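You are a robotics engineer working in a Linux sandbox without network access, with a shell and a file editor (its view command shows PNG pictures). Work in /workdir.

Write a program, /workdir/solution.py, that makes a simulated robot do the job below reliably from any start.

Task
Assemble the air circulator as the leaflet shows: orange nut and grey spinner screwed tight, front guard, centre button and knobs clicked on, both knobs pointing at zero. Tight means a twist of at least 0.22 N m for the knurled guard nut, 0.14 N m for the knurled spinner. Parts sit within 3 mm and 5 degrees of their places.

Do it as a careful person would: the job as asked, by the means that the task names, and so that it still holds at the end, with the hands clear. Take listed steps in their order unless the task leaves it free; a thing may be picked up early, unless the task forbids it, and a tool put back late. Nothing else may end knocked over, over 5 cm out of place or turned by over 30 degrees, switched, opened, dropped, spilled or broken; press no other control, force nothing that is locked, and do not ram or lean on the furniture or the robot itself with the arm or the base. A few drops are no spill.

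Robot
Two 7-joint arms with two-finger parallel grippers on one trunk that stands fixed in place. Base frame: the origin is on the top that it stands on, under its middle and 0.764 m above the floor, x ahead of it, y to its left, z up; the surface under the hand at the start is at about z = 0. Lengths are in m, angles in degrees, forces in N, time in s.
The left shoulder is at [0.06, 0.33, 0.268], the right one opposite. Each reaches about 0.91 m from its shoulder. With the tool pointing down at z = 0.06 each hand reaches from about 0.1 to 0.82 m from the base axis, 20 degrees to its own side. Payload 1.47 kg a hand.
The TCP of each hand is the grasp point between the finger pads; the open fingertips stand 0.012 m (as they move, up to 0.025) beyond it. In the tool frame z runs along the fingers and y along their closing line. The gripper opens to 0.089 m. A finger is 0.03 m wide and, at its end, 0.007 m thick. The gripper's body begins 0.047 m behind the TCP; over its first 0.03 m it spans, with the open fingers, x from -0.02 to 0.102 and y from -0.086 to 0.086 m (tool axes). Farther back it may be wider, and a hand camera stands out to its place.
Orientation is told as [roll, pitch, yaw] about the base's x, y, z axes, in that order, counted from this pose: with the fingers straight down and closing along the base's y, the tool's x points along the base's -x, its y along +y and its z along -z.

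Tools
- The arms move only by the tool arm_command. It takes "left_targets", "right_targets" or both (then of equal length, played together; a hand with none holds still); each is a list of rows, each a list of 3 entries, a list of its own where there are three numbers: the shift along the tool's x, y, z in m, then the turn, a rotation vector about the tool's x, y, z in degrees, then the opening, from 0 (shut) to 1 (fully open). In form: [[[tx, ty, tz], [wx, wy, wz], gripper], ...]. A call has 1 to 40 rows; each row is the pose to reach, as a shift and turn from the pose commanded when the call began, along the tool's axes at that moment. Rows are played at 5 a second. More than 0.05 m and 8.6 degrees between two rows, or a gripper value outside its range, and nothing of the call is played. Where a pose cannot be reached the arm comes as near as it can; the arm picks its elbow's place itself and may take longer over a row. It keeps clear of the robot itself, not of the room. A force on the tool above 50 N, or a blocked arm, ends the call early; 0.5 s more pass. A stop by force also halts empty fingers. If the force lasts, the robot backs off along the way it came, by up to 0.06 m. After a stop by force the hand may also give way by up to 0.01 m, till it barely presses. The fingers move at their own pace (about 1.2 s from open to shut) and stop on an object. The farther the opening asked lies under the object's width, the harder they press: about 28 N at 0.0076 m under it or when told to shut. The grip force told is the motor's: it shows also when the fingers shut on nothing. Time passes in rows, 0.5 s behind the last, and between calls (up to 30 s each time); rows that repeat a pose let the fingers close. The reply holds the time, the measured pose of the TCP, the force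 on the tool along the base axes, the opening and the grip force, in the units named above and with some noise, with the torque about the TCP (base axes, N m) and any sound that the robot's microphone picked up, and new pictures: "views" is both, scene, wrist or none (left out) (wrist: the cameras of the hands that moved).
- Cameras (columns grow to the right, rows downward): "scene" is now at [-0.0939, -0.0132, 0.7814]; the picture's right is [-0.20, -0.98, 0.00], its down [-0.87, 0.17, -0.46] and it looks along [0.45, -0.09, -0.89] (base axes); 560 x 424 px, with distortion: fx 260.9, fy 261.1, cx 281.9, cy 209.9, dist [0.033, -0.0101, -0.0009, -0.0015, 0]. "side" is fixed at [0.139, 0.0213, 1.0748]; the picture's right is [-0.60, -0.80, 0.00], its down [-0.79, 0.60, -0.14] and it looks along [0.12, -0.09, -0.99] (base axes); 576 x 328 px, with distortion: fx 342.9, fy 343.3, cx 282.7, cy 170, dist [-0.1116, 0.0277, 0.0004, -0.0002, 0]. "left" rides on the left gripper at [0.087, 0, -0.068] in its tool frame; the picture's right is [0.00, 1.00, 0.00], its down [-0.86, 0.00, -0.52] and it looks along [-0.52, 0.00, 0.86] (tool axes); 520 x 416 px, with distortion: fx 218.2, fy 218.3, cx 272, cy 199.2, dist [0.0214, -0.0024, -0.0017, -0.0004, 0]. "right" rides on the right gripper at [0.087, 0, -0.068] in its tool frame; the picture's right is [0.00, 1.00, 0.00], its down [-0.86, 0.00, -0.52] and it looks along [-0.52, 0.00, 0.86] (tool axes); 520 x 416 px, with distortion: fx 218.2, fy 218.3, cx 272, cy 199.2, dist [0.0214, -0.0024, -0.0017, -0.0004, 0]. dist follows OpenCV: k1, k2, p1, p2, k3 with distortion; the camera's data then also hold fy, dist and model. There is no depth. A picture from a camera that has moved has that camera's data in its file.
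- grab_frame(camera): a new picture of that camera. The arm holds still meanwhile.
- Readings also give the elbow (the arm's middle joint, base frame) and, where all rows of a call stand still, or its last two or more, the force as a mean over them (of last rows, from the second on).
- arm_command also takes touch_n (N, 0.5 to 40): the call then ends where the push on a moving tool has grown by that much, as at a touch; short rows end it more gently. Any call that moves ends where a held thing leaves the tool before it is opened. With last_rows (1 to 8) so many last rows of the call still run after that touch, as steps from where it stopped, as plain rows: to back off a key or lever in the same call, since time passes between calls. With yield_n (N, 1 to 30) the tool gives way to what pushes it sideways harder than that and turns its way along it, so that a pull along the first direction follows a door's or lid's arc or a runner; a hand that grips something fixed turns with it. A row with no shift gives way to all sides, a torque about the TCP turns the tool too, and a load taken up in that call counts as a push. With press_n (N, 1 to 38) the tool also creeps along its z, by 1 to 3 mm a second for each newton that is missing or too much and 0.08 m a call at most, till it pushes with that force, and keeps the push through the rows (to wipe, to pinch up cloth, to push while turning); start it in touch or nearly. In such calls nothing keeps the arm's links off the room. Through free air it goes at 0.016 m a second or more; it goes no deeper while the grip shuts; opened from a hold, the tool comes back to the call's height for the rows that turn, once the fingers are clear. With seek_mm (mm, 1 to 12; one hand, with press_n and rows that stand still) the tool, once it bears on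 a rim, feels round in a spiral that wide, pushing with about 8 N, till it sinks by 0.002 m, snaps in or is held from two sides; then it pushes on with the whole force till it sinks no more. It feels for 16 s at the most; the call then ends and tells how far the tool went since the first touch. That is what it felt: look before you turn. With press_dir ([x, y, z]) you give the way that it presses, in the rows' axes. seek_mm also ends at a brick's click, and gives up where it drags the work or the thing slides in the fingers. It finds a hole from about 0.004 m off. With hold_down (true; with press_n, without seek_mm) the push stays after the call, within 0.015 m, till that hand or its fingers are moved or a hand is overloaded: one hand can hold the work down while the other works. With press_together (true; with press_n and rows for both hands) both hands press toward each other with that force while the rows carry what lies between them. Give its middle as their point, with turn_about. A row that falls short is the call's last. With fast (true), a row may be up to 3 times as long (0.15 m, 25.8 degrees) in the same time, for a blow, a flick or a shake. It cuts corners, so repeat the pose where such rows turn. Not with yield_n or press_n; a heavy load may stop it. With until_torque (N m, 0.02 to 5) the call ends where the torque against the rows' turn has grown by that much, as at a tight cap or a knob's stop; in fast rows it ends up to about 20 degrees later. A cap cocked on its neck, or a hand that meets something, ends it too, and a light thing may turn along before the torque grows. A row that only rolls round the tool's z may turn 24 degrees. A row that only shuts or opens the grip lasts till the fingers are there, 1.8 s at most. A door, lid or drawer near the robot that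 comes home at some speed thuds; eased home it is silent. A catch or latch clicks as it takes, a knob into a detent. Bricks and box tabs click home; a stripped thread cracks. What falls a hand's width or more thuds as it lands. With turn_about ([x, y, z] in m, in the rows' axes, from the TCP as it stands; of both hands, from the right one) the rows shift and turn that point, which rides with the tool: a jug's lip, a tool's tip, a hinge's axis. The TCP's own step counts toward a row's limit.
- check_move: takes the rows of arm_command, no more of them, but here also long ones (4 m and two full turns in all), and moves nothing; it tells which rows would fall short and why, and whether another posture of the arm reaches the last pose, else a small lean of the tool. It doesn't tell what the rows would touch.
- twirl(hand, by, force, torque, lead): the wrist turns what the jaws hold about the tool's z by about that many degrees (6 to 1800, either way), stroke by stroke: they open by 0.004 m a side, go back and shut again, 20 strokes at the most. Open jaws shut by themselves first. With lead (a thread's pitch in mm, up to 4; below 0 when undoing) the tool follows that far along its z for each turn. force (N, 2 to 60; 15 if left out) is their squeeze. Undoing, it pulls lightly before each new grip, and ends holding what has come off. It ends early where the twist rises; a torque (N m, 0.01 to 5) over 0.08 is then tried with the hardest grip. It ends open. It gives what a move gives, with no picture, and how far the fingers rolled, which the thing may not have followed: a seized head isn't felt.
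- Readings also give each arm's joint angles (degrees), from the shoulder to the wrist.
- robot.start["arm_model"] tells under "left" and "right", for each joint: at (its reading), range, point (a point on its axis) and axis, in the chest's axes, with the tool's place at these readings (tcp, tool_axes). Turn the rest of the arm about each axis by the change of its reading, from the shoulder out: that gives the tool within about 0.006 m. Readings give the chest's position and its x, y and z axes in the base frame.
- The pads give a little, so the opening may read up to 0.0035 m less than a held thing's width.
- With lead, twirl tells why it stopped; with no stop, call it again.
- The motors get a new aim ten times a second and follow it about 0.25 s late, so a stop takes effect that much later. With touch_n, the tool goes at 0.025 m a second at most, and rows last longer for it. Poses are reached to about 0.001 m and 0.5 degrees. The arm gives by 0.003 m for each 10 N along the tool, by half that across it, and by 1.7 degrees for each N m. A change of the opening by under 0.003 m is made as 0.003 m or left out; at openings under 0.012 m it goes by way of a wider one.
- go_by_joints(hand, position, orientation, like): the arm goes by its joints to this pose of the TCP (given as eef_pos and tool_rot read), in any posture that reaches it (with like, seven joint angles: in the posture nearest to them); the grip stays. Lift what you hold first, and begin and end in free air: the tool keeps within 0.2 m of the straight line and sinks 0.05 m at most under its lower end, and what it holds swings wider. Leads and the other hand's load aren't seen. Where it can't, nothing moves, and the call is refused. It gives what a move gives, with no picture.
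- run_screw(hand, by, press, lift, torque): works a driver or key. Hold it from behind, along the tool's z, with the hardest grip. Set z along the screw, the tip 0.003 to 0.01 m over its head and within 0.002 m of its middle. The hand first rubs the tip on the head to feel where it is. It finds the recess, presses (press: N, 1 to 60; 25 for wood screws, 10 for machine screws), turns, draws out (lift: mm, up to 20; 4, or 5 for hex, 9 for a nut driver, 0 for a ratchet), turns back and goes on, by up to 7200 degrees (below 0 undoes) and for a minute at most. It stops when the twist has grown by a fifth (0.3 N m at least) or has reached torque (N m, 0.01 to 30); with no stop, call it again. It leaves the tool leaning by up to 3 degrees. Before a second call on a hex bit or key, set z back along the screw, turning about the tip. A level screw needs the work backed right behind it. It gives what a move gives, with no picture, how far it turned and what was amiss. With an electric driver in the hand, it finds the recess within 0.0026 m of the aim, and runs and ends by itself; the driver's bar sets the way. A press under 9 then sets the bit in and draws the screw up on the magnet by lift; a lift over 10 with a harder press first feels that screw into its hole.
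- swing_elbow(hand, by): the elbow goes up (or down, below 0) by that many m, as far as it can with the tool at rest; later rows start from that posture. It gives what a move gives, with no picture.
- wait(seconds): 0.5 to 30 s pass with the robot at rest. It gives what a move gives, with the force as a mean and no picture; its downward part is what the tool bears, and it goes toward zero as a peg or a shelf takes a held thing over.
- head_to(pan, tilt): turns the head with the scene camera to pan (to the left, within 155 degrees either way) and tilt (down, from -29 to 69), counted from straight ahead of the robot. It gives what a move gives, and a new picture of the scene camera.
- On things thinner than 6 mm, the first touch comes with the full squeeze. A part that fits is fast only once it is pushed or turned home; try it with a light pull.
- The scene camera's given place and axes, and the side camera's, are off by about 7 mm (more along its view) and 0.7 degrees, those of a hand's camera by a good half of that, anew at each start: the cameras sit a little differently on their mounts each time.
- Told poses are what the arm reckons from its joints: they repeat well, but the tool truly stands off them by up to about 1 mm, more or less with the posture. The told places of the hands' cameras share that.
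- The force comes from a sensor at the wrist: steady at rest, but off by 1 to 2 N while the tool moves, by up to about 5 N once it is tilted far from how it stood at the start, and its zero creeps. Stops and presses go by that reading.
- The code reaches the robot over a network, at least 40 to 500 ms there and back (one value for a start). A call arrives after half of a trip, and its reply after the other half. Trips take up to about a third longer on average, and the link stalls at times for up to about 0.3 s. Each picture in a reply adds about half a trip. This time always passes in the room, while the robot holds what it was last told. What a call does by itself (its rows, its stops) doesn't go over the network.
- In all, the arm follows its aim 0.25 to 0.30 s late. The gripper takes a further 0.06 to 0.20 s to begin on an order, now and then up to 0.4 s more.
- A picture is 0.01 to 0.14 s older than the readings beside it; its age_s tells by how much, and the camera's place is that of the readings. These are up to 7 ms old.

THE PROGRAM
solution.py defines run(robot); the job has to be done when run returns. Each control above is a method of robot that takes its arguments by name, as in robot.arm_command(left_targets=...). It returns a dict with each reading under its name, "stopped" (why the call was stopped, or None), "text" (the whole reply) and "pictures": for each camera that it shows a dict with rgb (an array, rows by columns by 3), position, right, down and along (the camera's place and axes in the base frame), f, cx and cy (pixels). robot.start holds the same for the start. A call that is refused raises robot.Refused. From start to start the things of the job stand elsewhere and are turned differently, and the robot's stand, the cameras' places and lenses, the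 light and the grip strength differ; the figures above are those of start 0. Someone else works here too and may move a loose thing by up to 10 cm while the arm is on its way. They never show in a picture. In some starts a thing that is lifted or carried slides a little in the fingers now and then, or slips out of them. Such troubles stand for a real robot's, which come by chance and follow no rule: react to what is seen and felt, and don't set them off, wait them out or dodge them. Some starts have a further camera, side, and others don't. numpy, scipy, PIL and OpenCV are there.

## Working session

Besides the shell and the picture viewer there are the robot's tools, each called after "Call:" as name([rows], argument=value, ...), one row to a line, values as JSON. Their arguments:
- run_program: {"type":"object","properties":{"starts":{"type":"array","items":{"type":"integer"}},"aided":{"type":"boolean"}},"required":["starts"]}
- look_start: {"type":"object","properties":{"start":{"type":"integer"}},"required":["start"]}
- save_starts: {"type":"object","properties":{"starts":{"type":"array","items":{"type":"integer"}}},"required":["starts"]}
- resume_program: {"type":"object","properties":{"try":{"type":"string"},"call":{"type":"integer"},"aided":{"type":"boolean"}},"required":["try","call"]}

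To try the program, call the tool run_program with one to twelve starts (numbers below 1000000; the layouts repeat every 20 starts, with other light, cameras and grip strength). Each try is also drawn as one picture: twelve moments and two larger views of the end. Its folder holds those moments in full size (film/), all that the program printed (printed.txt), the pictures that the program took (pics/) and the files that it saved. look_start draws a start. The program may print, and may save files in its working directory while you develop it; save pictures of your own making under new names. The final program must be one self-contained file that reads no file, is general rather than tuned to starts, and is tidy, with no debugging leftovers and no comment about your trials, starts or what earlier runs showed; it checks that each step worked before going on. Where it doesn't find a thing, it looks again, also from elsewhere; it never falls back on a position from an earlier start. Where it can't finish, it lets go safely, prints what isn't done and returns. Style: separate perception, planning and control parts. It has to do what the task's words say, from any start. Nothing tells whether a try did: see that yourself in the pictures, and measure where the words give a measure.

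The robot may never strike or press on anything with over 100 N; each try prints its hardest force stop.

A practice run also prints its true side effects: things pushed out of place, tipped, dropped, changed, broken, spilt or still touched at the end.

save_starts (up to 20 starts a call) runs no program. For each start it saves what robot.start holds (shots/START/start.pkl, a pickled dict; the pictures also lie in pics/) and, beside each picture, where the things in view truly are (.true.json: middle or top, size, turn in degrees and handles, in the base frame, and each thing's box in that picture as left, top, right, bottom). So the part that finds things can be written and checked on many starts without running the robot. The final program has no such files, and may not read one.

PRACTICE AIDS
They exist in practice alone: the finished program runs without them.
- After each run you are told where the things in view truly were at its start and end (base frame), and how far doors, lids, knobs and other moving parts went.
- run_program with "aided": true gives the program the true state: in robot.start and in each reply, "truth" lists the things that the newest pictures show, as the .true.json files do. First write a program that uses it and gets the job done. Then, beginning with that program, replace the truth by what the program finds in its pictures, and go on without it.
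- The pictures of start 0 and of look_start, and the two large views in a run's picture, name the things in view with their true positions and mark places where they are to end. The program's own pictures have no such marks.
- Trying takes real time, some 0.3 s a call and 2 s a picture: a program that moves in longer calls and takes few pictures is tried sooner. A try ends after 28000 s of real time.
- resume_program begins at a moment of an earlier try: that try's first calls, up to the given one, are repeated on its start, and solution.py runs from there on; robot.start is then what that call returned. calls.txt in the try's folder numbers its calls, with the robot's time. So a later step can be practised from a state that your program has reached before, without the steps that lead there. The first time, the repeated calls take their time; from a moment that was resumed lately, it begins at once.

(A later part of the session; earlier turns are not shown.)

Call:
run_program(starts=[102,104,107,109,111,114,116,118,120,123,125,128], aided=true)

```text
start 102: the program ran to its end; ended at 1652 s after 807 calls; force stops 0; side effects: none; picture: runs/049_start102/film.png
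truly, at the start (base frame, m): fan motor stand middle [0.276, 0.07, 0.082], turned -90.0 degrees; rear fan guard middle [0.362, 0.345, 0.032], turned -90.0 degrees; fan rotor middle [0.207, 0.231, 0.022], turned -90.0 degrees; knurled guard nut middle [0.31, -0.055, 0.015], turned -90.0 degrees; knurled spinner middle [0.215, -0.056, 0.019], turned -90.0 degrees; front fan guard middle [0.366, -0.2, 0.038], turned -90.0 degrees; centre button middle [0.211, -0.131, 0.017], turned -90.0 degrees; fan control knob middle [0.207, 0.359, 0.018], turned -90.0 degrees; fan control knob middle [0.212, -0.221, 0.018], turned -90.0 degrees; tape measure middle [0.57, -0.125, 0.033], turned -60.0 degrees; air circulator leaflet middle [0.586, 0.144, 0.133], turned -90.0 degrees; rubber mallet middle [0.31, -0.4, 0.029], turned 6.0 degrees; air circulator kit board middle [0.299, 0.07, 0.005], turned -90.0 degrees; spray bottle trigger middle [0.617, -0.466, 0.225], turned to -0.0 degrees (shut 0.0, open 20.0); sponge middle [0.63, -0.33, 0.016]
truly, at the end (base frame, m): fan motor stand middle [0.276, 0.07, 0.082], turned -90.0 degrees; rear fan guard middle [0.314, 0.071, 0.122], turned -139.0 degrees; fan rotor middle [0.31, 0.069, 0.131], turned -120.0 degrees; knurled guard nut middle [0.314, 0.07, 0.108], turned -40.0 degrees; knurled spinner middle [0.314, 0.07, 0.154], turned -50.0 degrees; front fan guard middle [0.351, -0.192, 0.038], turned -94.0 degrees; centre button middle [0.211, -0.131, 0.017], turned -90.0 degrees; fan control knob middle [0.207, 0.038, 0.046], turned -90.0 degrees; fan control knob middle [0.207, 0.1, 0.046], turned -90.0 degrees; right tool box catch middle [0.288, -0.577, 0.132], turned to 0.0 degrees (shut 0.0, open 100.0); tool box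 lid middle [0.4, -0.687, 0.166], turned to -0.0 degrees (shut 0.0, open 105.0); yellow t-shirt middle [0.026, -0.577, 0.011], its own corners (two of the hem, then the upper outer ends) [[0.136, -0.55, 0.013], [0.135, -0.625, 0.008], [0.056, -0.644, 0.009], [0.056, -0.514, 0.011]], the middle of its top edge [0.138, -0.573, 0.009], 29% lying open; white side panel middle [0.402, 0.807, 0.107], turned -77.0 degrees
truly, parts that move: spray bottle trigger turns from 0 (shut) to 20 (open) degrees: -0 at the start, -0 to -0 on the way, -0 at the end; left tool box catch turns from 0 (shut) to 100 (open) degrees: 0 at the start, 0 to 0 on the way, 0 at the end; right tool box catch turns from 0 (shut) to 100 (open) degrees: 0 at the start, 0 to 0 on the way, 0 at the end; tool box lid turns from 0 (shut) to 105 (open) degrees: -0 at the start, -0 to -0 on the way, -0 at the end
Trying again: the motor stand does not show as it should.
Trying again: the motor stand does not show as it should.
Trying again: the front guard slipped out of the fingers.
Trying again: the front guard has moved.
Trying again: the motor stand does not show as it should.
Trying again: the motor stand does not show as it should.
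Trying again: the motor stand does not show as it should.
Trying again: the motor stand does not show as it should.
Trying again: the motor stand does not show as it should.
Trying again: the motor stand does not show as it should.
Stopped: the front guard could not be mounted.
Not done: the front guard is not mounted; the centre button is not mounted.
cpu 35 real 2470 calls 653 looks 153

start 104: the program ran to its end; ended at 2064 s after 1192 calls; force stops 0; side effects: none; picture: runs/049_start104/film.png
truly, at the start (base frame, m): fan motor stand middle [0.274, 0.084, 0.082], turned -90.0 degrees; rear fan guard middle [0.364, 0.359, 0.032], turned -90.0 degrees; fan rotor middle [0.208, 0.246, 0.022], turned -90.0 degrees; knurled guard nut middle [0.306, -0.041, 0.015], turned -90.0 degrees; knurled spinner middle [0.211, -0.04, 0.019], turned -90.0 degrees; front fan guard middle [0.361, -0.186, 0.038], turned -90.0 degrees; centre button middle [0.206, -0.115, 0.017], turned -90.0 degrees; fan control knob middle [0.209, 0.375, 0.018], turned -90.0 degrees; fan control knob middle [0.206, -0.205, 0.018], turned -90.0 degrees; tape measure middle [0.57, -0.125, 0.033], turned -60.0 degrees; spray bottle trigger middle [0.617, -0.466, 0.225], turned to -0.0 degrees (shut 0.0, open 20.0); rubber mallet middle [0.31, -0.4, 0.029], turned 6.0 degrees; air circulator leaflet middle [0.583, 0.16, 0.133], turned -90.0 degrees; air circulator kit board middle [0.297, 0.084, 0.005], turned -90.0 degrees; sponge middle [0.63, -0.33, 0.016]; spray bottle middle [0.63, -0.5, 0.135], turned -70.0 degrees
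truly, at the end (base frame, m): fan motor stand middle [0.274, 0.083, 0.082], turned -90.0 degrees; rear fan guard middle [0.311, 0.083, 0.122], turned -138.0 degrees; fan rotor middle [0.309, 0.081, 0.131], turned -109.0 degrees; knurled guard nut middle [0.312, 0.083, 0.108], turned -61.0 degrees; knurled spinner middle [0.312, 0.083, 0.154], turned -34.0 degrees; front fan guard middle [0.31, 0.387, 0.038], turned 127.0 degrees; centre button middle [0.206, -0.116, 0.017], turned -90.0 degrees; fan control knob middle [0.205, 0.114, 0.046], turned -89.0 degrees; fan control knob middle [0.205, 0.052, 0.046], turned -90.0 degrees; right tool box catch middle [0.288, -0.577, 0.132], turned to 0.0 degrees (shut 0.0, open 100.0); tool box lid middle [0.4, -0.687, 0.166], turned to -0.0 degrees (shut 0.0, open 105.0); yellow t-shirt middle [0.026, -0.577, 0.011], its own corners (two of the hem, then the upper outer ends) [[0.136, -0.55, 0.013], [0.135, -0.625, 0.008], [0.056, -0.644, 0.009], [0.056, -0.514, 0.011]], the middle of its top edge [0.138, -0.573, 0.009], 29% lying open; white side panel middle [0.402, 0.807, 0.107], turned -77.0 degrees
truly, parts that move: spray bottle trigger turns from 0 (shut) to 20 (open) degrees: -0 at the start, -0 to -0 on the way, -0 at the end; left tool box catch turns from 0 (shut) to 100 (open) degrees: 0 at the start, 0 to 0 on the way, 0 at the end; right tool box catch turns from 0 (shut) to 100 (open) degrees: 0 at the start, 0 to 0 on the way, 0 at the end; tool box lid turns from 0 (shut) to 105 (open) degrees: -0 at the start, -0 to -0 on the way, -0 at the end
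Trying again: the rotor slipped out of the fingers.
Trying again: the front guard slipped out of the fingers.
Trying again: the motor stand does not show as it should.
Trying again: the motor stand does not show as it should.
Trying again: the front guard slipped out of the fingers.
Trying again: the front guard is nowhere to be seen.
Trying again: the front guard is nowhere to be seen.
Trying again: the front guard is nowhere to be seen.
Trying again: the front guard is nowhere to be seen.
Trying again: the front guard is nowhere to be seen.
Trying again: the front guard is nowhere to be seen.
Stopped: the front guard could not be mounted.
Not done: the front guard is not mounted; the centre button is not mounted.
cpu 42 real 2975 calls 995 looks 196

start 107: the program ran to its end; ended at 1197 s after 859 calls; force stops 0; side effects: none; picture: runs/049_start107/film.png
truly, at the start (base frame, m): fan motor stand middle [0.32, 0.041, 0.082], turned -91.0 degrees; rear fan guard middle [0.413, 0.314, 0.032], turned -91.0 degrees; fan rotor middle [0.256, 0.203, 0.022], turned -91.0 degrees; knurled guard nut middle [0.352, -0.085, 0.015], turned -91.0 degrees; knurled spinner middle [0.257, -0.083, 0.019], turned -91.0 degrees; front fan guard middle [0.404, -0.231, 0.038], turned -91.0 degrees; centre button middle [0.25, -0.158, 0.017], turned -91.0 degrees; fan control knob middle [0.258, 0.332, 0.018], turned -91.0 degrees; fan control knob middle [0.249, -0.248, 0.018], turned -91.0 degrees; tape measure middle [0.62, -0.175, 0.033], turned -60.0 degrees; rubber mallet middle [0.36, -0.45, 0.029], turned 6.0 degrees; air circulator kit board middle [0.344, 0.04, 0.005], turned -91.0 degrees; air circulator leaflet middle [0.634, 0.101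, 0.133], turned -91.0 degrees; spray bottle trigger middle [0.667, -0.516, 0.225], turned to -0.0 degrees (shut 0.0, open 20.0); sponge middle [0.68, -0.38, 0.016]; right tool box catch middle [0.338, -0.627, 0.132], turned to 0.0 degrees (shut 0.0, open 100.0)
truly, at the end (base frame, m): fan motor stand middle [0.32, 0.041, 0.082], turned -91.0 degrees; rear fan guard middle [0.413, 0.314, 0.032], turned -91.0 degrees; fan rotor middle [0.256, 0.203, 0.022], turned -91.0 degrees; knurled guard nut middle [0.352, -0.085, 0.015], turned -91.0 degrees; knurled spinner middle [0.257, -0.083, 0.019], turned -91.0 degrees; front fan guard middle [0.404, -0.231, 0.038], turned -91.0 degrees; centre button middle [0.25, -0.158, 0.017], turned -91.0 degrees; fan control knob middle [0.267, 0.087, 0.046], turned -82.0 degrees; fan control knob middle [0.249, -0.248, 0.018], turned -91.0 degrees; right tool box catch middle [0.338, -0.627, 0.132], turned to 0.0 degrees (shut 0.0, open 100.0); yellow t-shirt middle [0.076, -0.627, 0.011], its own corners (two of the hem, then the upper outer ends) [[0.186, -0.6, 0.013], [0.185, -0.675, 0.008], [0.106, -0.694, 0.009], [0.106, -0.564, 0.011]], the middle of its top edge [0.188, -0.623, 0.009], 29% lying open; tool box lid middle [0.45, -0.737, 0.166], turned to -0.0 degrees (shut 0.0, open 105.0)
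truly, parts that move: spray bottle trigger turns from 0 (shut) to 20 (open) degrees: -0 at the start, -0 to -0 on the way, -0 at the end; right tool box catch turns from 0 (shut) to 100 (open) degrees: 0 at the start, 0 to 0 on the way, 0 at the end; left tool box catch turns from 0 (shut) to 100 (open) degrees: 0 at the start, 0 to 0 on the way, 0 at the end; tool box lid turns from 0 (shut) to 105 (open) degrees: -0 at the start, -0 to -0 on the way, -0 at the end
Trying again: the knob slipped out of the fingers.
Trying again: the knob is nowhere to be seen.
Trying again: the knob is nowhere to be seen.
Trying again: the knob is nowhere to be seen.
Trying again: the knob is nowhere to be seen.
Trying again: the knob is nowhere to be seen.
Trying again: the knob is nowhere to be seen.
Trying again: the knob is nowhere to be seen.
Trying again: the knob is nowhere to be seen.
Trying again: the knob is nowhere to be seen.
Stopped: the knob could not be mounted.
Not done: the knob is not mounted; the knob is not mounted; the rear guard is not mounted; the guard nut is not mounted; the rotor is not mounted; the spinner is not mounted; the front guard is not mounted; the centre button is not mounted.
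cpu 26 real 1092 calls 705 looks 153

start 109: the program ran to its end; ended at 1638 s after 828 calls; force stops 0; side effects: none; picture: runs/049_start109/film.png
truly, at the start (base frame, m): fan motor stand middle [0.272, 0.07, 0.082], turned -90.0 degrees; rear fan guard middle [0.36, 0.345, 0.032], turned -90.0 degrees; fan rotor middle [0.204, 0.232, 0.022], turned -90.0 degrees; knurled guard nut middle [0.289, -0.038, 0.015], turned -171.0 degrees; knurled spinner middle [0.21, -0.055, 0.019], turned -90.0 degrees; front fan guard middle [0.36, -0.2, 0.038], turned -90.0 degrees; centre button middle [0.205, -0.13, 0.017], turned -90.0 degrees; fan control knob middle [0.205, 0.36, 0.018], turned -90.0 degrees; fan control knob middle [0.205, -0.22, 0.018], turned -90.0 degrees; air circulator leaflet middle [0.583, 0.148, 0.133], turned -91.0 degrees; tape measure middle [0.57, -0.125, 0.033], turned -60.0 degrees; air circulator kit board middle [0.295, 0.07, 0.005], turned -90.0 degrees; rubber mallet middle [0.31, -0.4, 0.029], turned 6.0 degrees; spray bottle trigger middle [0.617, -0.466, 0.225], turned to -0.0 degrees (shut 0.0, open 20.0); sponge middle [0.63, -0.33, 0.016]; spray bottle middle [0.63, -0.5, 0.135], turned -70.0 degrees
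truly, at the end (base frame, m): fan motor stand middle [0.271, 0.07, 0.082], turned -90.0 degrees; rear fan guard middle [0.309, 0.07, 0.122], turned -138.0 degrees; fan rotor middle [0.306, 0.069, 0.131], turned -120.0 degrees; knurled guard nut middle [0.309, 0.07, 0.108], turned -133.0 degrees; knurled spinner middle [0.309, 0.07, 0.154], turned -41.0 degrees; front fan guard middle [0.355, -0.129, 0.038], turned -144.0 degrees; centre button middle [0.205, -0.13, 0.017], turned -90.0 degrees; fan control knob middle [0.202, 0.1, 0.046], turned -91.0 degrees; fan control knob middle [0.203, 0.038, 0.046], turned -91.0 degrees; right tool box catch middle [0.288, -0.577, 0.132], turned to 0.0 degrees (shut 0.0, open 100.0); tool box lid middle [0.4, -0.687, 0.166], turned to -0.0 degrees (shut 0.0, open 105.0); yellow t-shirt middle [0.026, -0.577, 0.011], its own corners (two of the hem, then the upper outer ends) [[0.136, -0.55, 0.013], [0.135, -0.625, 0.008], [0.056, -0.644, 0.009], [0.056, -0.514, 0.011]], the middle of its top edge [0.138, -0.573, 0.009], 29% lying open; white side panel middle [0.402, 0.807, 0.107], turned -77.0 degrees
truly, parts that move: spray bottle trigger turns from 0 (shut) to 20 (open) degrees: -0 at the start, -0 to -0 on the way, -0 at the end; left tool box catch turns from 0 (shut) to 100 (open) degrees: 0 at the start, 0 to 0 on the way, 0 at the end; right tool box catch turns from 0 (shut) to 100 (open) degrees: 0 at the start, 0 to 0 on the way, 0 at the end; tool box lid turns from 0 (shut) to 105 (open) degrees: -0 at the start, -0 to -0 on the way, -0 at the end
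Trying again: the motor stand does not show as it should.
Trying again: the motor stand does not show as it should.
Trying again: the motor stand does not show as it should.
Trying again: the motor stand does not show as it should.
Trying again: the motor stand does not show as it should.
Trying again: the motor stand does not show as it should.
Trying again: the motor stand does not show as it should.
Trying again: the motor stand does not show as it should.
Trying again: the motor stand does not show as it should.
Trying again: the front guard slipped out of the fingers.
Stopped: the front guard could not be mounted.
Not done: the front guard is not mounted; the centre button is not mounted.
cpu 36 real 2490 calls 674 looks 153

start 111: the program ran to its end; ended at 1866 s after 966 calls; force stops 0; side effects: none; picture: runs/049_start111/film.png
truly, at the start (base frame, m): fan motor stand middle [0.278, -0.161, 0.082], turned -90.0 degrees; rear fan guard middle [0.367, 0.114, 0.032], turned -90.0 degrees; fan rotor middle [0.211, 0.001, 0.022], turned -90.0 degrees; knurled guard nut middle [0.311, -0.286, 0.015], turned -90.0 degrees; knurled spinner middle [0.216, -0.286, 0.019], turned -90.0 degrees; front fan guard middle [0.366, -0.431, 0.038], turned -90.0 degrees; centre button middle [0.211, -0.361, 0.017], turned -90.0 degrees; fan control knob middle [0.212, 0.129, 0.018], turned -90.0 degrees; fan control knob middle [0.211, -0.451, 0.018], turned -90.0 degrees; spray bottle trigger middle [0.617, -0.716, 0.225], turned to -0.0 degrees (shut 0.0, open 20.0); rubber mallet middle [0.31, -0.65, 0.029], turned 6.0 degrees; tape measure middle [0.57, -0.375, 0.033], turned -60.0 degrees; sponge middle [0.63, -0.58, 0.016]; air circulator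 kit board middle [0.301, -0.161, 0.005], turned -90.0 degrees; left tool box catch middle [0.512, -0.827, 0.132], turned to 0.0 degrees (shut 0.0, open 100.0); right tool box catch middle [0.288, -0.827, 0.132], turned to 0.0 degrees (shut 0.0, open 100.0)
truly, at the end (base frame, m): fan motor stand middle [0.278, -0.161, 0.082], turned -90.0 degrees; rear fan guard middle [0.317, -0.161, 0.122], turned -80.0 degrees; fan rotor middle [0.312, -0.162, 0.131], turned -131.0 degrees; knurled guard nut middle [0.316, -0.16, 0.108], turned -74.0 degrees; knurled spinner middle [0.316, -0.16, 0.154], turned 129.0 degrees; front fan guard middle [0.351, -0.429, 0.038], turned -88.0 degrees; centre button middle [0.211, -0.361, 0.017], turned -90.0 degrees; fan control knob middle [0.209, -0.13, 0.046], turned -89.0 degrees; fan control knob middle [0.209, -0.192, 0.046], turned -91.0 degrees; right tool box catch middle [0.288, -0.827, 0.132], turned to 0.0 degrees (shut 0.0, open 100.0); white side panel middle [0.364, 0.812, 0.116], turned -80.0 degrees; clear screwdriver middle [0.233, 0.604, 0.006], turned -87.0 degrees; white side panel middle [0.401, 0.557, 0.107], turned -77.0 degrees; yellow t-shirt middle [0.027, -0.827, 0.011], its own corners (two of the hem, then the upper outer ends) [[0.136, -0.8, 0.013], [0.135, -0.875, 0.008], [0.056, -0.894, 0.009], [0.056, -0.764, 0.011]], the middle of its top edge [0.138, -0.823, 0.009], 29% lying open
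truly, parts that move: spray bottle trigger turns from 0 (shut) to 20 (open) degrees: -0 at the start, -0 to -0 on the way, -0 at the end; left tool box catch turns from 0 (shut) to 100 (open) degrees: 0 at the start, 0 to 0 on the way, 0 at the end; right tool box catch turns from 0 (shut) to 100 (open) degrees: 0 at the start, 0 to 0 on the way, 0 at the end; tool box lid turns from 0 (shut) to 105 (open) degrees: -0 at the start, -0 to -0 on the way, -0 at the end
Trying again: the knob has moved.
Trying again: the motor stand does not show as it should.
Trying again: the motor stand does not show as it should.
Trying again: the motor stand does not show as it should.
Trying again: the motor stand does not show as it should.
Trying again: the motor stand does not show as it should.
Trying again: the motor stand does not show as it should.
Trying again: the motor stand does not show as it should.
Trying again: the motor stand does not show as it should.
Trying again: the motor stand does not show as it should.
Trying again: the motor stand does not show as it should.
Stopped: the front guard could not be mounted.
Not done: the front guard is not mounted; the centre button is not mounted.
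cpu 45 real 2775 calls 799 looks 166

start 114: the program ran to its end; ended at 1481 s after 1047 calls; force stops 0; side effects: none; picture: runs/049_start114/film.png
truly, at the start (base frame, m): fan motor stand middle [0.272, -0.03, 0.082], turned -90.0 degrees; rear fan guard middle [0.36, 0.245, 0.032], turned -90.0 degrees; fan rotor middle [0.204, 0.132, 0.022], turned -90.0 degrees; knurled guard nut middle [0.32, -0.142, 0.015], turned -166.0 degrees; knurled spinner middle [0.21, -0.155, 0.019], turned -90.0 degrees; front fan guard middle [0.36, -0.3, 0.038], turned -90.0 degrees; centre button middle [0.205, -0.23, 0.017], turned -90.0 degrees; fan control knob middle [0.205, 0.26, 0.018], turned -90.0 degrees; fan control knob middle [0.205, -0.32, 0.018], turned -90.0 degrees; air circulator leaflet middle [0.59, 0.054, 0.133], turned -91.0 degrees; air circulator kit board middle [0.295, -0.03, 0.005], turned -90.0 degrees; spray bottle trigger middle [0.617, -0.566, 0.225], turned to -0.0 degrees (shut 0.0, open 20.0); tape measure middle [0.57, -0.225, 0.033], turned -60.0 degrees; right tool box catch middle [0.288, -0.677, 0.132], turned to 0.0 degrees (shut 0.0, open 100.0); rubber mallet middle [0.31, -0.5, 0.029], turned 6.0 degrees; left tool box catch middle [0.512, -0.677, 0.132], turned to 0.0 degrees (shut 0.0, open 100.0)
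truly, at the end (base frame, m): fan motor stand middle [0.271, -0.03, 0.082], turned -90.0 degrees; rear fan guard middle [0.36, 0.245, 0.032], turned -90.0 degrees; fan rotor middle [0.204, 0.132, 0.022], turned -90.0 degrees; knurled guard nut middle [0.272, -0.194, 0.015], turned -117.0 degrees; knurled spinner middle [0.487, -0.179, 0.01], turned -170.0 degrees; front fan guard middle [0.36, -0.3, 0.038], turned -90.0 degrees; centre button middle [0.205, -0.23, 0.017], turned -90.0 degrees; fan control knob middle [0.203, 0.001, 0.046], turned -89.0 degrees; fan control knob middle [0.203, -0.061, 0.046], turned -90.0 degrees; right tool box catch middle [0.288, -0.677, 0.132], turned to 0.0 degrees (shut 0.0, open 100.0); tool box lid middle [0.4, -0.787, 0.166], turned to -0.0 degrees (shut 0.0, open 105.0); yellow t-shirt middle [0.027, -0.677, 0.011], its own corners (two of the hem, then the upper outer ends) [[0.136, -0.65, 0.013], [0.135, -0.725, 0.008], [0.056, -0.744, 0.009], [0.056, -0.614, 0.011]], the middle of its top edge [0.138, -0.673, 0.009], 29% lying open; white side panel middle [0.401, 0.707, 0.107], turned -77.0 degrees; clear screwdriver middle [0.233, 0.754, 0.006], turned -87.0 degrees
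truly, parts that move: spray bottle trigger turns from 0 (shut) to 20 (open) degrees: -0 at the start, -0 to -0 on the way, -0 at the end; right tool box catch turns from 0 (shut) to 100 (open) degrees: 0 at the start, 0 to 0 on the way, 0 at the end; left tool box catch turns from 0 (shut) to 100 (open) degrees: 0 at the start, 0 to 0 on the way, 0 at the end; tool box lid turns from 0 (shut) to 105 (open) degrees: -0 at the start, -0 to -0 on the way, -0 at the end
Trying again: the spinner slipped out of the fingers.
Trying again: the spinner is nowhere to be seen.
Trying again: the spinner is nowhere to be seen.
Trying again: the spinner is nowhere to be seen.
Trying again: the spinner is nowhere to be seen.
Trying again: the spinner is nowhere to be seen.
Trying again: the spinner is nowhere to be seen.
Trying again: the spinner is nowhere to be seen.
Trying again: the spinner is nowhere to be seen.
Trying again: the spinner is nowhere to be seen.
Stopped: the spinner could not be mounted.
Not done: the rear guard is not mounted; the guard nut is not mounted; the rotor is not mounted; the spinner is not mounted; the front guard is not mounted; the centre button is not mounted.
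cpu 37 real 1474 calls 864 looks 182

start 116: the program ran to its end; ended at 1283 s after 721 calls; force stops 0; side effects: none; picture: runs/049_start116/film.png
truly, at the start (base frame, m): fan motor stand middle [0.271, -0.23, 0.082], turned -90.0 degrees; rear fan guard middle [0.36, 0.045, 0.032], turned -90.0 degrees; fan rotor middle [0.204, -0.068, 0.022], turned -90.0 degrees; knurled guard nut middle [0.305, -0.355, 0.015], turned -90.0 degrees; knurled spinner middle [0.21, -0.355, 0.019], turned -90.0 degrees; front fan guard middle [0.36, -0.5, 0.038], turned -90.0 degrees; centre button middle [0.205, -0.43, 0.017], turned -90.0 degrees; fan control knob middle [0.205, 0.06, 0.018], turned -90.0 degrees; fan control knob middle [0.205, -0.52, 0.018], turned -90.0 degrees; air circulator leaflet middle [0.58, -0.133, 0.133], turned -90.0 degrees; right tool box catch middle [0.288, -0.877, 0.132], turned to 0.0 degrees (shut 0.0, open 100.0); yellow t-shirt middle [0.026, -0.877, 0.011], its own corners (two of the hem, then the upper outer ends) [[0.136, -0.85, 0.013], [0.135, -0.925, 0.008], [0.056, -0.944, 0.009], [0.055, -0.814, 0.011]], the middle of its top edge [0.138, -0.873, 0.009], 29% lying open; blue cloth middle [0.45, 0.245, 0.012], its own corners [[0.405, 0.294, 0.003], [0.4, 0.284, 0.009], [0.385, 0.274, 0.009], [0.403, 0.292, 0.021]], 29% lying open; rubber mallet middle [0.31, -0.7, 0.029], turned 6.0 degrees; teal cloth middle [0.585, 0.238, 0.021], its own corners [[0.615, 0.256, 0.003], [0.65, 0.176, 0.013], [0.544, 0.119, 0.005], [0.551, 0.337, 0.007]], 30% lying open; air circulator kit board middle [0.295, -0.23, 0.005], turned -90.0 degrees
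truly, at the end (base frame, m): fan motor stand middle [0.27, -0.227, 0.082], turned -94.0 degrees; rear fan guard middle [0.309, -0.23, 0.122], turned -105.0 degrees; fan rotor middle [0.304, -0.231, 0.131], turned -130.0 degrees; knurled guard nut middle [0.309, -0.23, 0.108], turned -6.0 degrees; knurled spinner middle [0.309, -0.23, 0.154], turned -88.0 degrees; front fan guard middle [0.31, -0.23, 0.168], turned -37.0 degrees; centre button middle [0.205, -0.43, 0.017], turned -90.0 degrees; fan control knob middle [0.204, -0.191, 0.046], turned -94.0 degrees; fan control knob middle [0.2, -0.253, 0.046], turned -93.0 degrees; right tool box catch middle [0.288, -0.877, 0.132], turned to 0.0 degrees (shut 0.0, open 100.0); white side panel middle [0.364, 0.761, 0.116], turned -80.0 degrees
truly, parts that move: right tool box catch turns from 0 (shut) to 100 (open) degrees: 0 at the start, 0 to 0 on the way, 0 at the end; tool box lid turns from 0 (shut) to 105 (open) degrees: -0 at the start, -0 to -0 on the way, -0 at the end; spray bottle trigger turns from 0 (shut) to 20 (open) degrees: -0 at the start, -0 to -0 on the way, -0 at the end; left tool box catch turns from 0 (shut) to 100 (open) degrees: 0 at the start, 0 to 0 on the way, 0 at the end
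Trying again: the motor stand does not show as it should.
Trying again: the motor stand does not show as it should.
Trying again: the front guard slipped out of the fingers.
Trying again: the motor stand does not show as it should.
Trying again: the motor stand does not show as it should.
Trying again: the front guard slipped out of the fingers.
Trying again: the motor stand does not show as it should.
Trying again: the motor stand does not show as it should.
Trying again: the motor stand does not show as it should.
Trying again: the motor stand does not show as it should.
Stopped: the front guard could not be mounted.
Not done: the front guard is not mounted; the centre button is not mounted.
cpu 45 real 2074 calls 578 looks 142

start 118: the program ran to its end; ended at 980 s after 517 calls; force stops 0; side effects: none; picture: runs/049_start118/film.png
truly, at the start (base frame, m): fan motor stand middle [0.371, 0.118, 0.082], turned -14.0 degrees; rear fan guard middle [0.36, 0.345, 0.032], turned -90.0 degrees; fan rotor middle [0.204, 0.232, 0.022], turned -90.0 degrees; knurled guard nut middle [0.305, -0.055, 0.015], turned -90.0 degrees; knurled spinner middle [0.21, -0.055, 0.019], turned -90.0 degrees; front fan guard middle [0.36, -0.2, 0.038], turned -90.0 degrees; centre button middle [0.205, -0.13, 0.017], turned -90.0 degrees; fan control knob middle [0.205, 0.36, 0.018], turned -90.0 degrees; fan control knob middle [0.205, -0.22, 0.018], turned -90.0 degrees; air circulator leaflet middle [0.585, 0.15, 0.133], turned -90.0 degrees; air circulator kit board middle [0.295, 0.07, 0.005], turned -90.0 degrees; tape measure middle [0.57, -0.125, 0.033], turned -60.0 degrees; rubber mallet middle [0.31, -0.4, 0.029], turned 6.0 degrees;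 spray bottle trigger middle [0.617, -0.466, 0.225], turned to -0.0 degrees (shut 0.0, open 20.0)
truly, at the end (base frame, m): fan motor stand middle [0.372, 0.118, 0.082], turned -14.0 degrees; rear fan guard middle [0.381, 0.156, 0.122], turned -109.0 degrees; fan rotor middle [0.381, 0.151, 0.131], turned -50.0 degrees; knurled guard nut middle [0.381, 0.155, 0.108], turned -62.0 degrees; knurled spinner middle [0.381, 0.155, 0.154], turned -51.0 degrees; front fan guard middle [0.381, 0.156, 0.167], turned -50.0 degrees; centre button middle [0.381, 0.156, 0.195], turned -80.0 degrees; fan control knob middle [0.325, 0.059, 0.046], turned -14.0 degrees; fan control knob middle [0.385, 0.044, 0.046], turned -14.0 degrees; right tool box catch middle [0.288, -0.577, 0.132], turned to 0.0 degrees (shut 0.0, open 100.0); tool box lid middle [0.4, -0.687, 0.166], turned to -0.0 degrees (shut 0.0, open 105.0); yellow t-shirt middle [0.026, -0.577, 0.011], its own corners (two of the hem, then the upper outer ends) [[0.136, -0.55, 0.013], [0.135, -0.625, 0.008], [0.056, -0.644, 0.009], [0.056, -0.514, 0.011]], the middle of its top edge [0.138, -0.573, 0.009], 29% lying open; white side panel middle [0.402, 0.807, 0.107], turned -77.0 degrees
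truly, parts that move: spray bottle trigger turns from 0 (shut) to 20 (open) degrees: -0 at the start, -0 to -0 on the way, -0 at the end; left tool box catch turns from 0 (shut) to 100 (open) degrees: 0 at the start, 0 to 0 on the way, 0 at the end; right tool box catch turns from 0 (shut) to 100 (open) degrees: 0 at the start, 0 to 0 on the way, 0 at the end; tool box lid turns from 0 (shut) to 105 (open) degrees: -0 at the start, -0 to -0 on the way, -0 at the end
The air circulator is assembled.
cpu 12 real 1704 calls 440 looks 76

start 120: the program ran to its end; ended at 1905 s after 971 calls; force stops 0; side effects: none; picture: runs/049_start120/film.png
truly, at the start (base frame, m): fan motor stand middle [0.272, -0.107, 0.082], turned -90.0 degrees; rear fan guard middle [0.361, 0.167, 0.032], turned -90.0 degrees; fan rotor middle [0.205, 0.054, 0.022], turned -90.0 degrees; knurled guard nut middle [0.305, -0.233, 0.015], turned -90.0 degrees; knurled spinner middle [0.21, -0.232, 0.019], turned -90.0 degrees; front fan guard middle [0.359, -0.378, 0.038], turned -90.0 degrees; centre button middle [0.205, -0.307, 0.017], turned -90.0 degrees; fan control knob middle [0.206, 0.183, 0.018], turned -90.0 degrees; fan control knob middle [0.204, -0.397, 0.018], turned -90.0 degrees; air circulator leaflet middle [0.593, -0.02, 0.133], turned -91.0 degrees; rubber mallet middle [0.31, -0.6, 0.029], turned 6.0 degrees; tape measure middle [0.57, -0.325, 0.033], turned -60.0 degrees; air circulator kit board middle [0.295, -0.108, 0.005], turned -90.0 degrees; right tool box catch middle [0.288, -0.777, 0.132], turned to 0.0 degrees (shut 0.0, open 100.0); sponge middle [0.63, -0.53, 0.016]; left tool box catch middle [0.512, -0.777, 0.132], turned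 to 0.0 degrees (shut 0.0, open 100.0)
truly, at the end (base frame, m): fan motor stand middle [0.271, -0.108, 0.082], turned -91.0 degrees; rear fan guard middle [0.311, -0.108, 0.122], turned 166.0 degrees; fan rotor middle [0.306, -0.111, 0.131], turned -121.0 degrees; knurled guard nut middle [0.31, -0.109, 0.108], turned -22.0 degrees; knurled spinner middle [0.31, -0.109, 0.154], turned 60.0 degrees; front fan guard middle [0.337, -0.377, 0.038], turned -134.0 degrees; centre button middle [0.205, -0.307, 0.017], turned -90.0 degrees; fan control knob middle [0.203, -0.138, 0.046], turned -91.0 degrees; fan control knob middle [0.203, -0.076, 0.046], turned -89.0 degrees; right tool box catch middle [0.288, -0.777, 0.132], turned to 0.0 degrees (shut 0.0, open 100.0); tool box lid middle [0.4, -0.887, 0.166], turned to -0.0 degrees (shut 0.0, open 105.0); yellow t-shirt middle [0.027, -0.777, 0.011], its own corners (two of the hem, then the upper outer ends) [[0.136, -0.75, 0.013], [0.135, -0.825, 0.008], [0.056, -0.844, 0.009], [0.056, -0.714, 0.011]], the middle of its top edge [0.138, -0.773, 0.009], 29% lying open; white side panel middle [0.401, 0.607, 0.107], turned -77.0 degrees
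truly, parts that move: right tool box catch turns from 0 (shut) to 100 (open) degrees: 0 at the start, 0 to 0 on the way, 0 at the end; left tool box catch turns from 0 (shut) to 100 (open) degrees: 0 at the start, 0 to 0 on the way, 0 at the end; tool box lid turns from 0 (shut) to 105 (open) degrees: -0 at the start, -0 to -0 on the way, -0 at the end; spray bottle trigger turns from 0 (shut) to 20 (open) degrees: -0 at the start, -0 to -0 on the way, -0 at the end
Trying again: the motor stand does not show as it should.
Trying again: the front guard slipped out of the fingers.
Trying again: the motor stand does not show as it should.
Trying again: the motor stand does not show as it should.
Trying again: the motor stand does not show as it should.
Trying again: the front guard slipped out of the fingers.
Trying again: the motor stand does not show as it should.
Trying again: the motor stand does not show as it should.
Trying again: the motor stand does not show as it should.
Trying again: the motor stand does not show as it should.
Stopped: the front guard could not be mounted.
Not done: the front guard is not mounted; the centre button is not mounted.
cpu 49 real 2694 calls 799 looks 171

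start 123: the program ran to its end; ended at 1603 s after 852 calls; force stops 0; side effects: none; picture: runs/049_start123/film.png
truly, at the start (base frame, m): fan motor stand middle [0.44, 0.091, 0.082], turned -13.0 degrees; rear fan guard middle [0.412, 0.304, 0.032], turned -91.0 degrees; fan rotor middle [0.254, 0.195, 0.022], turned -91.0 degrees; knurled guard nut middle [0.347, -0.094, 0.015], turned -91.0 degrees; knurled spinner middle [0.252, -0.092, 0.019], turned -91.0 degrees; front fan guard middle [0.399, -0.24, 0.038], turned -91.0 degrees; centre button middle [0.246, -0.167, 0.017], turned -91.0 degrees; fan control knob middle [0.257, 0.323, 0.018], turned -91.0 degrees; fan control knob middle [0.244, -0.257, 0.018], turned -91.0 degrees; air circulator leaflet middle [0.641, 0.094, 0.133], turned -89.0 degrees; air circulator kit board middle [0.34, 0.031, 0.005], turned -91.0 degrees; blue cloth middle [0.5, 0.495, 0.012], its own corners [[0.455, 0.544, 0.003], [0.451, 0.534, 0.009], [0.435, 0.524, 0.009], [0.453, 0.542, 0.021]], 29% lying open; rubber mallet middle [0.36, -0.45, 0.029], turned 6.0 degrees; tape measure middle [0.62, -0.175, 0.033], turned -60.0 degrees
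truly, at the end (base frame, m): fan motor stand middle [0.437, 0.092, 0.082], turned -14.0 degrees; rear fan guard middle [0.446, 0.13, 0.122], turned -99.0 degrees; fan rotor middle [0.468, 0.108, 0.14], turned -109.0 degrees; knurled guard nut middle [0.446, 0.129, 0.108], turned -72.0 degrees; knurled spinner middle [0.265, -0.042, 0.019], turned -119.0 degrees; front fan guard middle [0.398, -0.24, 0.038], turned -91.0 degrees; centre button middle [0.245, -0.167, 0.017], turned -91.0 degrees; fan control knob middle [0.39, 0.033, 0.046], turned -14.0 degrees; fan control knob middle [0.45, 0.018, 0.046], turned -14.0 degrees; right tool box catch middle [0.338, -0.627, 0.132], turned to 0.0 degrees (shut 0.0, open 100.0); yellow t-shirt middle [0.076, -0.627, 0.011], its own corners (two of the hem, then the upper outer ends) [[0.186, -0.6, 0.013], [0.185, -0.675, 0.008], [0.106, -0.694, 0.009], [0.106, -0.564, 0.011]], the middle of its top edge [0.188, -0.623, 0.009], 29% lying open; tool box lid middle [0.45, -0.737, 0.166], turned to -0.0 degrees (shut 0.0, open 105.0)
truly, parts that move: spray bottle trigger turns from 0 (shut) to 20 (open) degrees: -0 at the start, -0 to -0 on the way, -0 at the end; right tool box catch turns from 0 (shut) to 100 (open) degrees: 0 at the start, 0 to 0 on the way, 0 at the end; left tool box catch turns from 0 (shut) to 100 (open) degrees: 0 at the start, 0 to 0 on the way, 0 at the end; tool box lid turns from 0 (shut) to 105 (open) degrees: -0 at the start, -0 to -0 on the way, -0 at the end
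Trying again: the rotor slipped out of the fingers.
Trying again: the spinner does not go onto its place.
Trying again: the spinner slipped out of the fingers.
Trying again: the spinner does not go onto its place.
Trying again: the spinner does not go onto its place.
Trying again: the spinner slipped out of the fingers.
Trying again: the spinner is not where it was.
Trying again: the spinner is not where it was.
Trying again: the spinner is not where it was.
Trying again: the spinner is not where it was.
Trying again: the spinner is not where it was.
Stopped: the spinner could not be mounted.
Not done: the spinner is not mounted; the front guard is not mounted; the centre button is not mounted.
cpu 15 real 3148 calls 746 looks 105

start 125: the program ran to its end; ended at 1302 s after 783 calls; force stops 0; side effects: none; picture: runs/049_start125/film.png
truly, at the start (base frame, m): fan motor stand middle [0.322, 0.042, 0.082], turned -90.0 degrees; rear fan guard middle [0.412, 0.316, 0.032], turned -90.0 degrees; fan rotor middle [0.256, 0.204, 0.022], turned -90.0 degrees; knurled guard nut middle [0.354, -0.084, 0.015], turned -90.0 degrees; knurled spinner middle [0.259, -0.083, 0.019], turned -90.0 degrees; front fan guard middle [0.408, -0.229, 0.038], turned -90.0 degrees; centre button middle [0.254, -0.158, 0.017], turned -90.0 degrees; fan control knob middle [0.257, 0.332, 0.018], turned -90.0 degrees; fan control knob middle [0.253, -0.248, 0.018], turned -90.0 degrees; air circulator leaflet middle [0.637, 0.103, 0.133], turned -91.0 degrees; air circulator kit board middle [0.345, 0.041, 0.005], turned -90.0 degrees; rubber mallet middle [0.36, -0.45, 0.029], turned 6.0 degrees; spray bottle trigger middle [0.667, -0.516, 0.225],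 turned to -0.0 degrees (shut 0.0, open 20.0); tape measure middle [0.62, -0.175, 0.033], turned -60.0 degrees; right tool box catch middle [0.338, -0.627, 0.132], turned to 0.0 degrees (shut 0.0, open 100.0)
truly, at the end (base frame, m): fan motor stand middle [0.321, 0.042, 0.082], turned -89.0 degrees; rear fan guard middle [0.359, 0.043, 0.122], turned -129.0 degrees; fan rotor middle [0.356, 0.04, 0.131], turned -111.0 degrees; knurled guard nut middle [0.36, 0.042, 0.108], turned 33.0 degrees; knurled spinner middle [0.36, 0.042, 0.154], turned -48.0 degrees; front fan guard middle [0.402, -0.149, 0.038], turned -98.0 degrees; centre button middle [0.254, -0.158, 0.017], turned -90.0 degrees; fan control knob middle [0.252, 0.073, 0.046], turned -90.0 degrees; fan control knob middle [0.253, 0.011, 0.046], turned -91.0 degrees; right tool box catch middle [0.338, -0.627, 0.132], turned to 0.0 degrees (shut 0.0, open 100.0); yellow t-shirt middle [0.076, -0.627, 0.011], its own corners (two of the hem, then the upper outer ends) [[0.186, -0.6, 0.013], [0.185, -0.675, 0.008], [0.106, -0.694, 0.009], [0.106, -0.564, 0.011]], the middle of its top edge [0.188, -0.623, 0.009], 29% lying open; tool box lid middle [0.45, -0.737, 0.166], turned to -0.0 degrees (shut 0.0, open 105.0)
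truly, parts that move: spray bottle trigger turns from 0 (shut) to 20 (open) degrees: -0 at the start, -0 to -0 on the way, -0 at the end; right tool box catch turns from 0 (shut) to 100 (open) degrees: 0 at the start, 0 to 0 on the way, 0 at the end; left tool box catch turns from 0 (shut) to 100 (open) degrees: 0 at the start, 0 to 0 on the way, 0 at the end; tool box lid turns from 0 (shut) to 105 (open) degrees: -0 at the start, -0 to -0 on the way, -0 at the end
Trying again: the motor stand does not show as it should.
Trying again: the front guard slipped out of the fingers.
Trying again: the front guard slipped out of the fingers.
Trying again: the motor stand does not show as it should.
Trying again: the front guard slipped out of the fingers.
Trying again: the motor stand does not show as it should.
Trying again: the motor stand does not show as it should.
Trying again: the motor stand does not show as it should.
Trying again: the motor stand does not show as it should.
Trying again: the front guard slipped out of the fingers.
Stopped: the front guard could not be mounted.
Not done: the front guard is not mounted; the centre button is not mounted.
cpu 30 real 1959 calls 640 looks 142

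start 128: the program ran to its end; ended at 319 s after 223 calls; force stops 0; side effects: none; picture: runs/049_start128/film.png
truly, at the start (base frame, m): fan motor stand middle [0.289, -0.077, 0.082], turned -84.0 degrees; rear fan guard middle [0.41, 0.195, 0.032], turned -90.0 degrees; fan rotor middle [0.254, 0.082, 0.022], turned -90.0 degrees; knurled guard nut middle [0.355, -0.205, 0.015], turned -90.0 degrees; knurled spinner middle [0.26, -0.205, 0.019], turned -90.0 degrees; front fan guard middle [0.41, -0.35, 0.038], turned -90.0 degrees; centre button middle [0.255, -0.28, 0.017], turned -90.0 degrees; fan control knob middle [0.255, 0.21, 0.018], turned -90.0 degrees; fan control knob middle [0.255, -0.37, 0.018], turned -90.0 degrees; air circulator leaflet middle [0.635, 0.0, 0.133], turned -90.0 degrees; right tool box catch middle [0.338, -0.727, 0.132], turned to 0.0 degrees (shut 0.0, open 100.0); air circulator kit board middle [0.345, -0.08, 0.005], turned -90.0 degrees; spray bottle trigger middle [0.667, -0.616, 0.225], turned to -0.0 degrees (shut 0.0, open 20.0); rubber mallet middle [0.36, -0.55, 0.029], turned 6.0 degrees; left tool box catch middle [0.562, -0.727, 0.132], turned to 0.0 degrees (shut 0.0, open 100.0); tool box lid middle [0.45, -0.837, 0.166], turned to -0.0 degrees (shut 0.0, open 105.0)
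truly, at the end (base frame, m): fan motor stand middle [0.289, -0.077, 0.082], turned -84.0 degrees; rear fan guard middle [0.41, 0.195, 0.032], turned -90.0 degrees; fan rotor middle [0.254, 0.082, 0.022], turned -90.0 degrees; knurled guard nut middle [0.355, -0.205, 0.015], turned -90.0 degrees; knurled spinner middle [0.26, -0.205, 0.019], turned -90.0 degrees; front fan guard middle [0.41, -0.35, 0.038], turned -90.0 degrees; centre button middle [0.255, -0.28, 0.017], turned -90.0 degrees; fan control knob middle [0.217, -0.054, 0.046], turned -82.0 degrees; fan control knob middle [0.201, -0.432, 0.018], turned -87.0 degrees; right tool box catch middle [0.338, -0.727, 0.132], turned to 0.0 degrees (shut 0.0, open 100.0); yellow t-shirt middle [0.077, -0.727, 0.011], its own corners (two of the hem, then the upper outer ends) [[0.186, -0.7, 0.013], [0.185, -0.775, 0.008], [0.106, -0.794, 0.009], [0.106, -0.664, 0.011]], the middle of its top edge [0.188, -0.723, 0.009], 29% lying open; tool box lid middle [0.45, -0.837, 0.166], turned to -0.0 degrees (shut 0.0, open 105.0); clear screwdriver middle [0.283, 0.704, 0.006], turned -87.0 degrees
truly, parts that move: right tool box catch turns from 0 (shut) to 100 (open) degrees: 0 at the start, 0 to 0 on the way, 0 at the end; spray bottle trigger turns from 0 (shut) to 20 (open) degrees: -0 at the start, -0 to -0 on the way, -0 at the end; left tool box catch turns from 0 (shut) to 100 (open) degrees: 0 at the start, 0 to 0 on the way, 0 at the end; tool box lid turns from 0 (shut) to 105 (open) degrees: -0 at the start, -0 to -0 on the way, -0 at the end
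Trying again: the knob has moved.
Trying again: the knob has moved.
Trying again: no hand can bring the knob to the stand.
Trying again: no hand can bring the knob to the stand.
Trying again: no hand can bring the knob to the stand.
Trying again: no hand can bring the knob to the stand.
Trying again: no hand can bring the knob to the stand.
Trying again: no hand can bring the knob to the stand.
Trying again: no hand can bring the knob to the stand.
Trying again: no hand can bring the knob to the stand.
Stopped: the knob could not be mounted.
Not done: the knob is not mounted; the rear guard is not mounted; the guard nut is not mounted; the rotor is not mounted; the spinner is not mounted; the front guard is not mounted; the centre button is not mounted.
cpu 25 real 370 calls 173 looks 49
```

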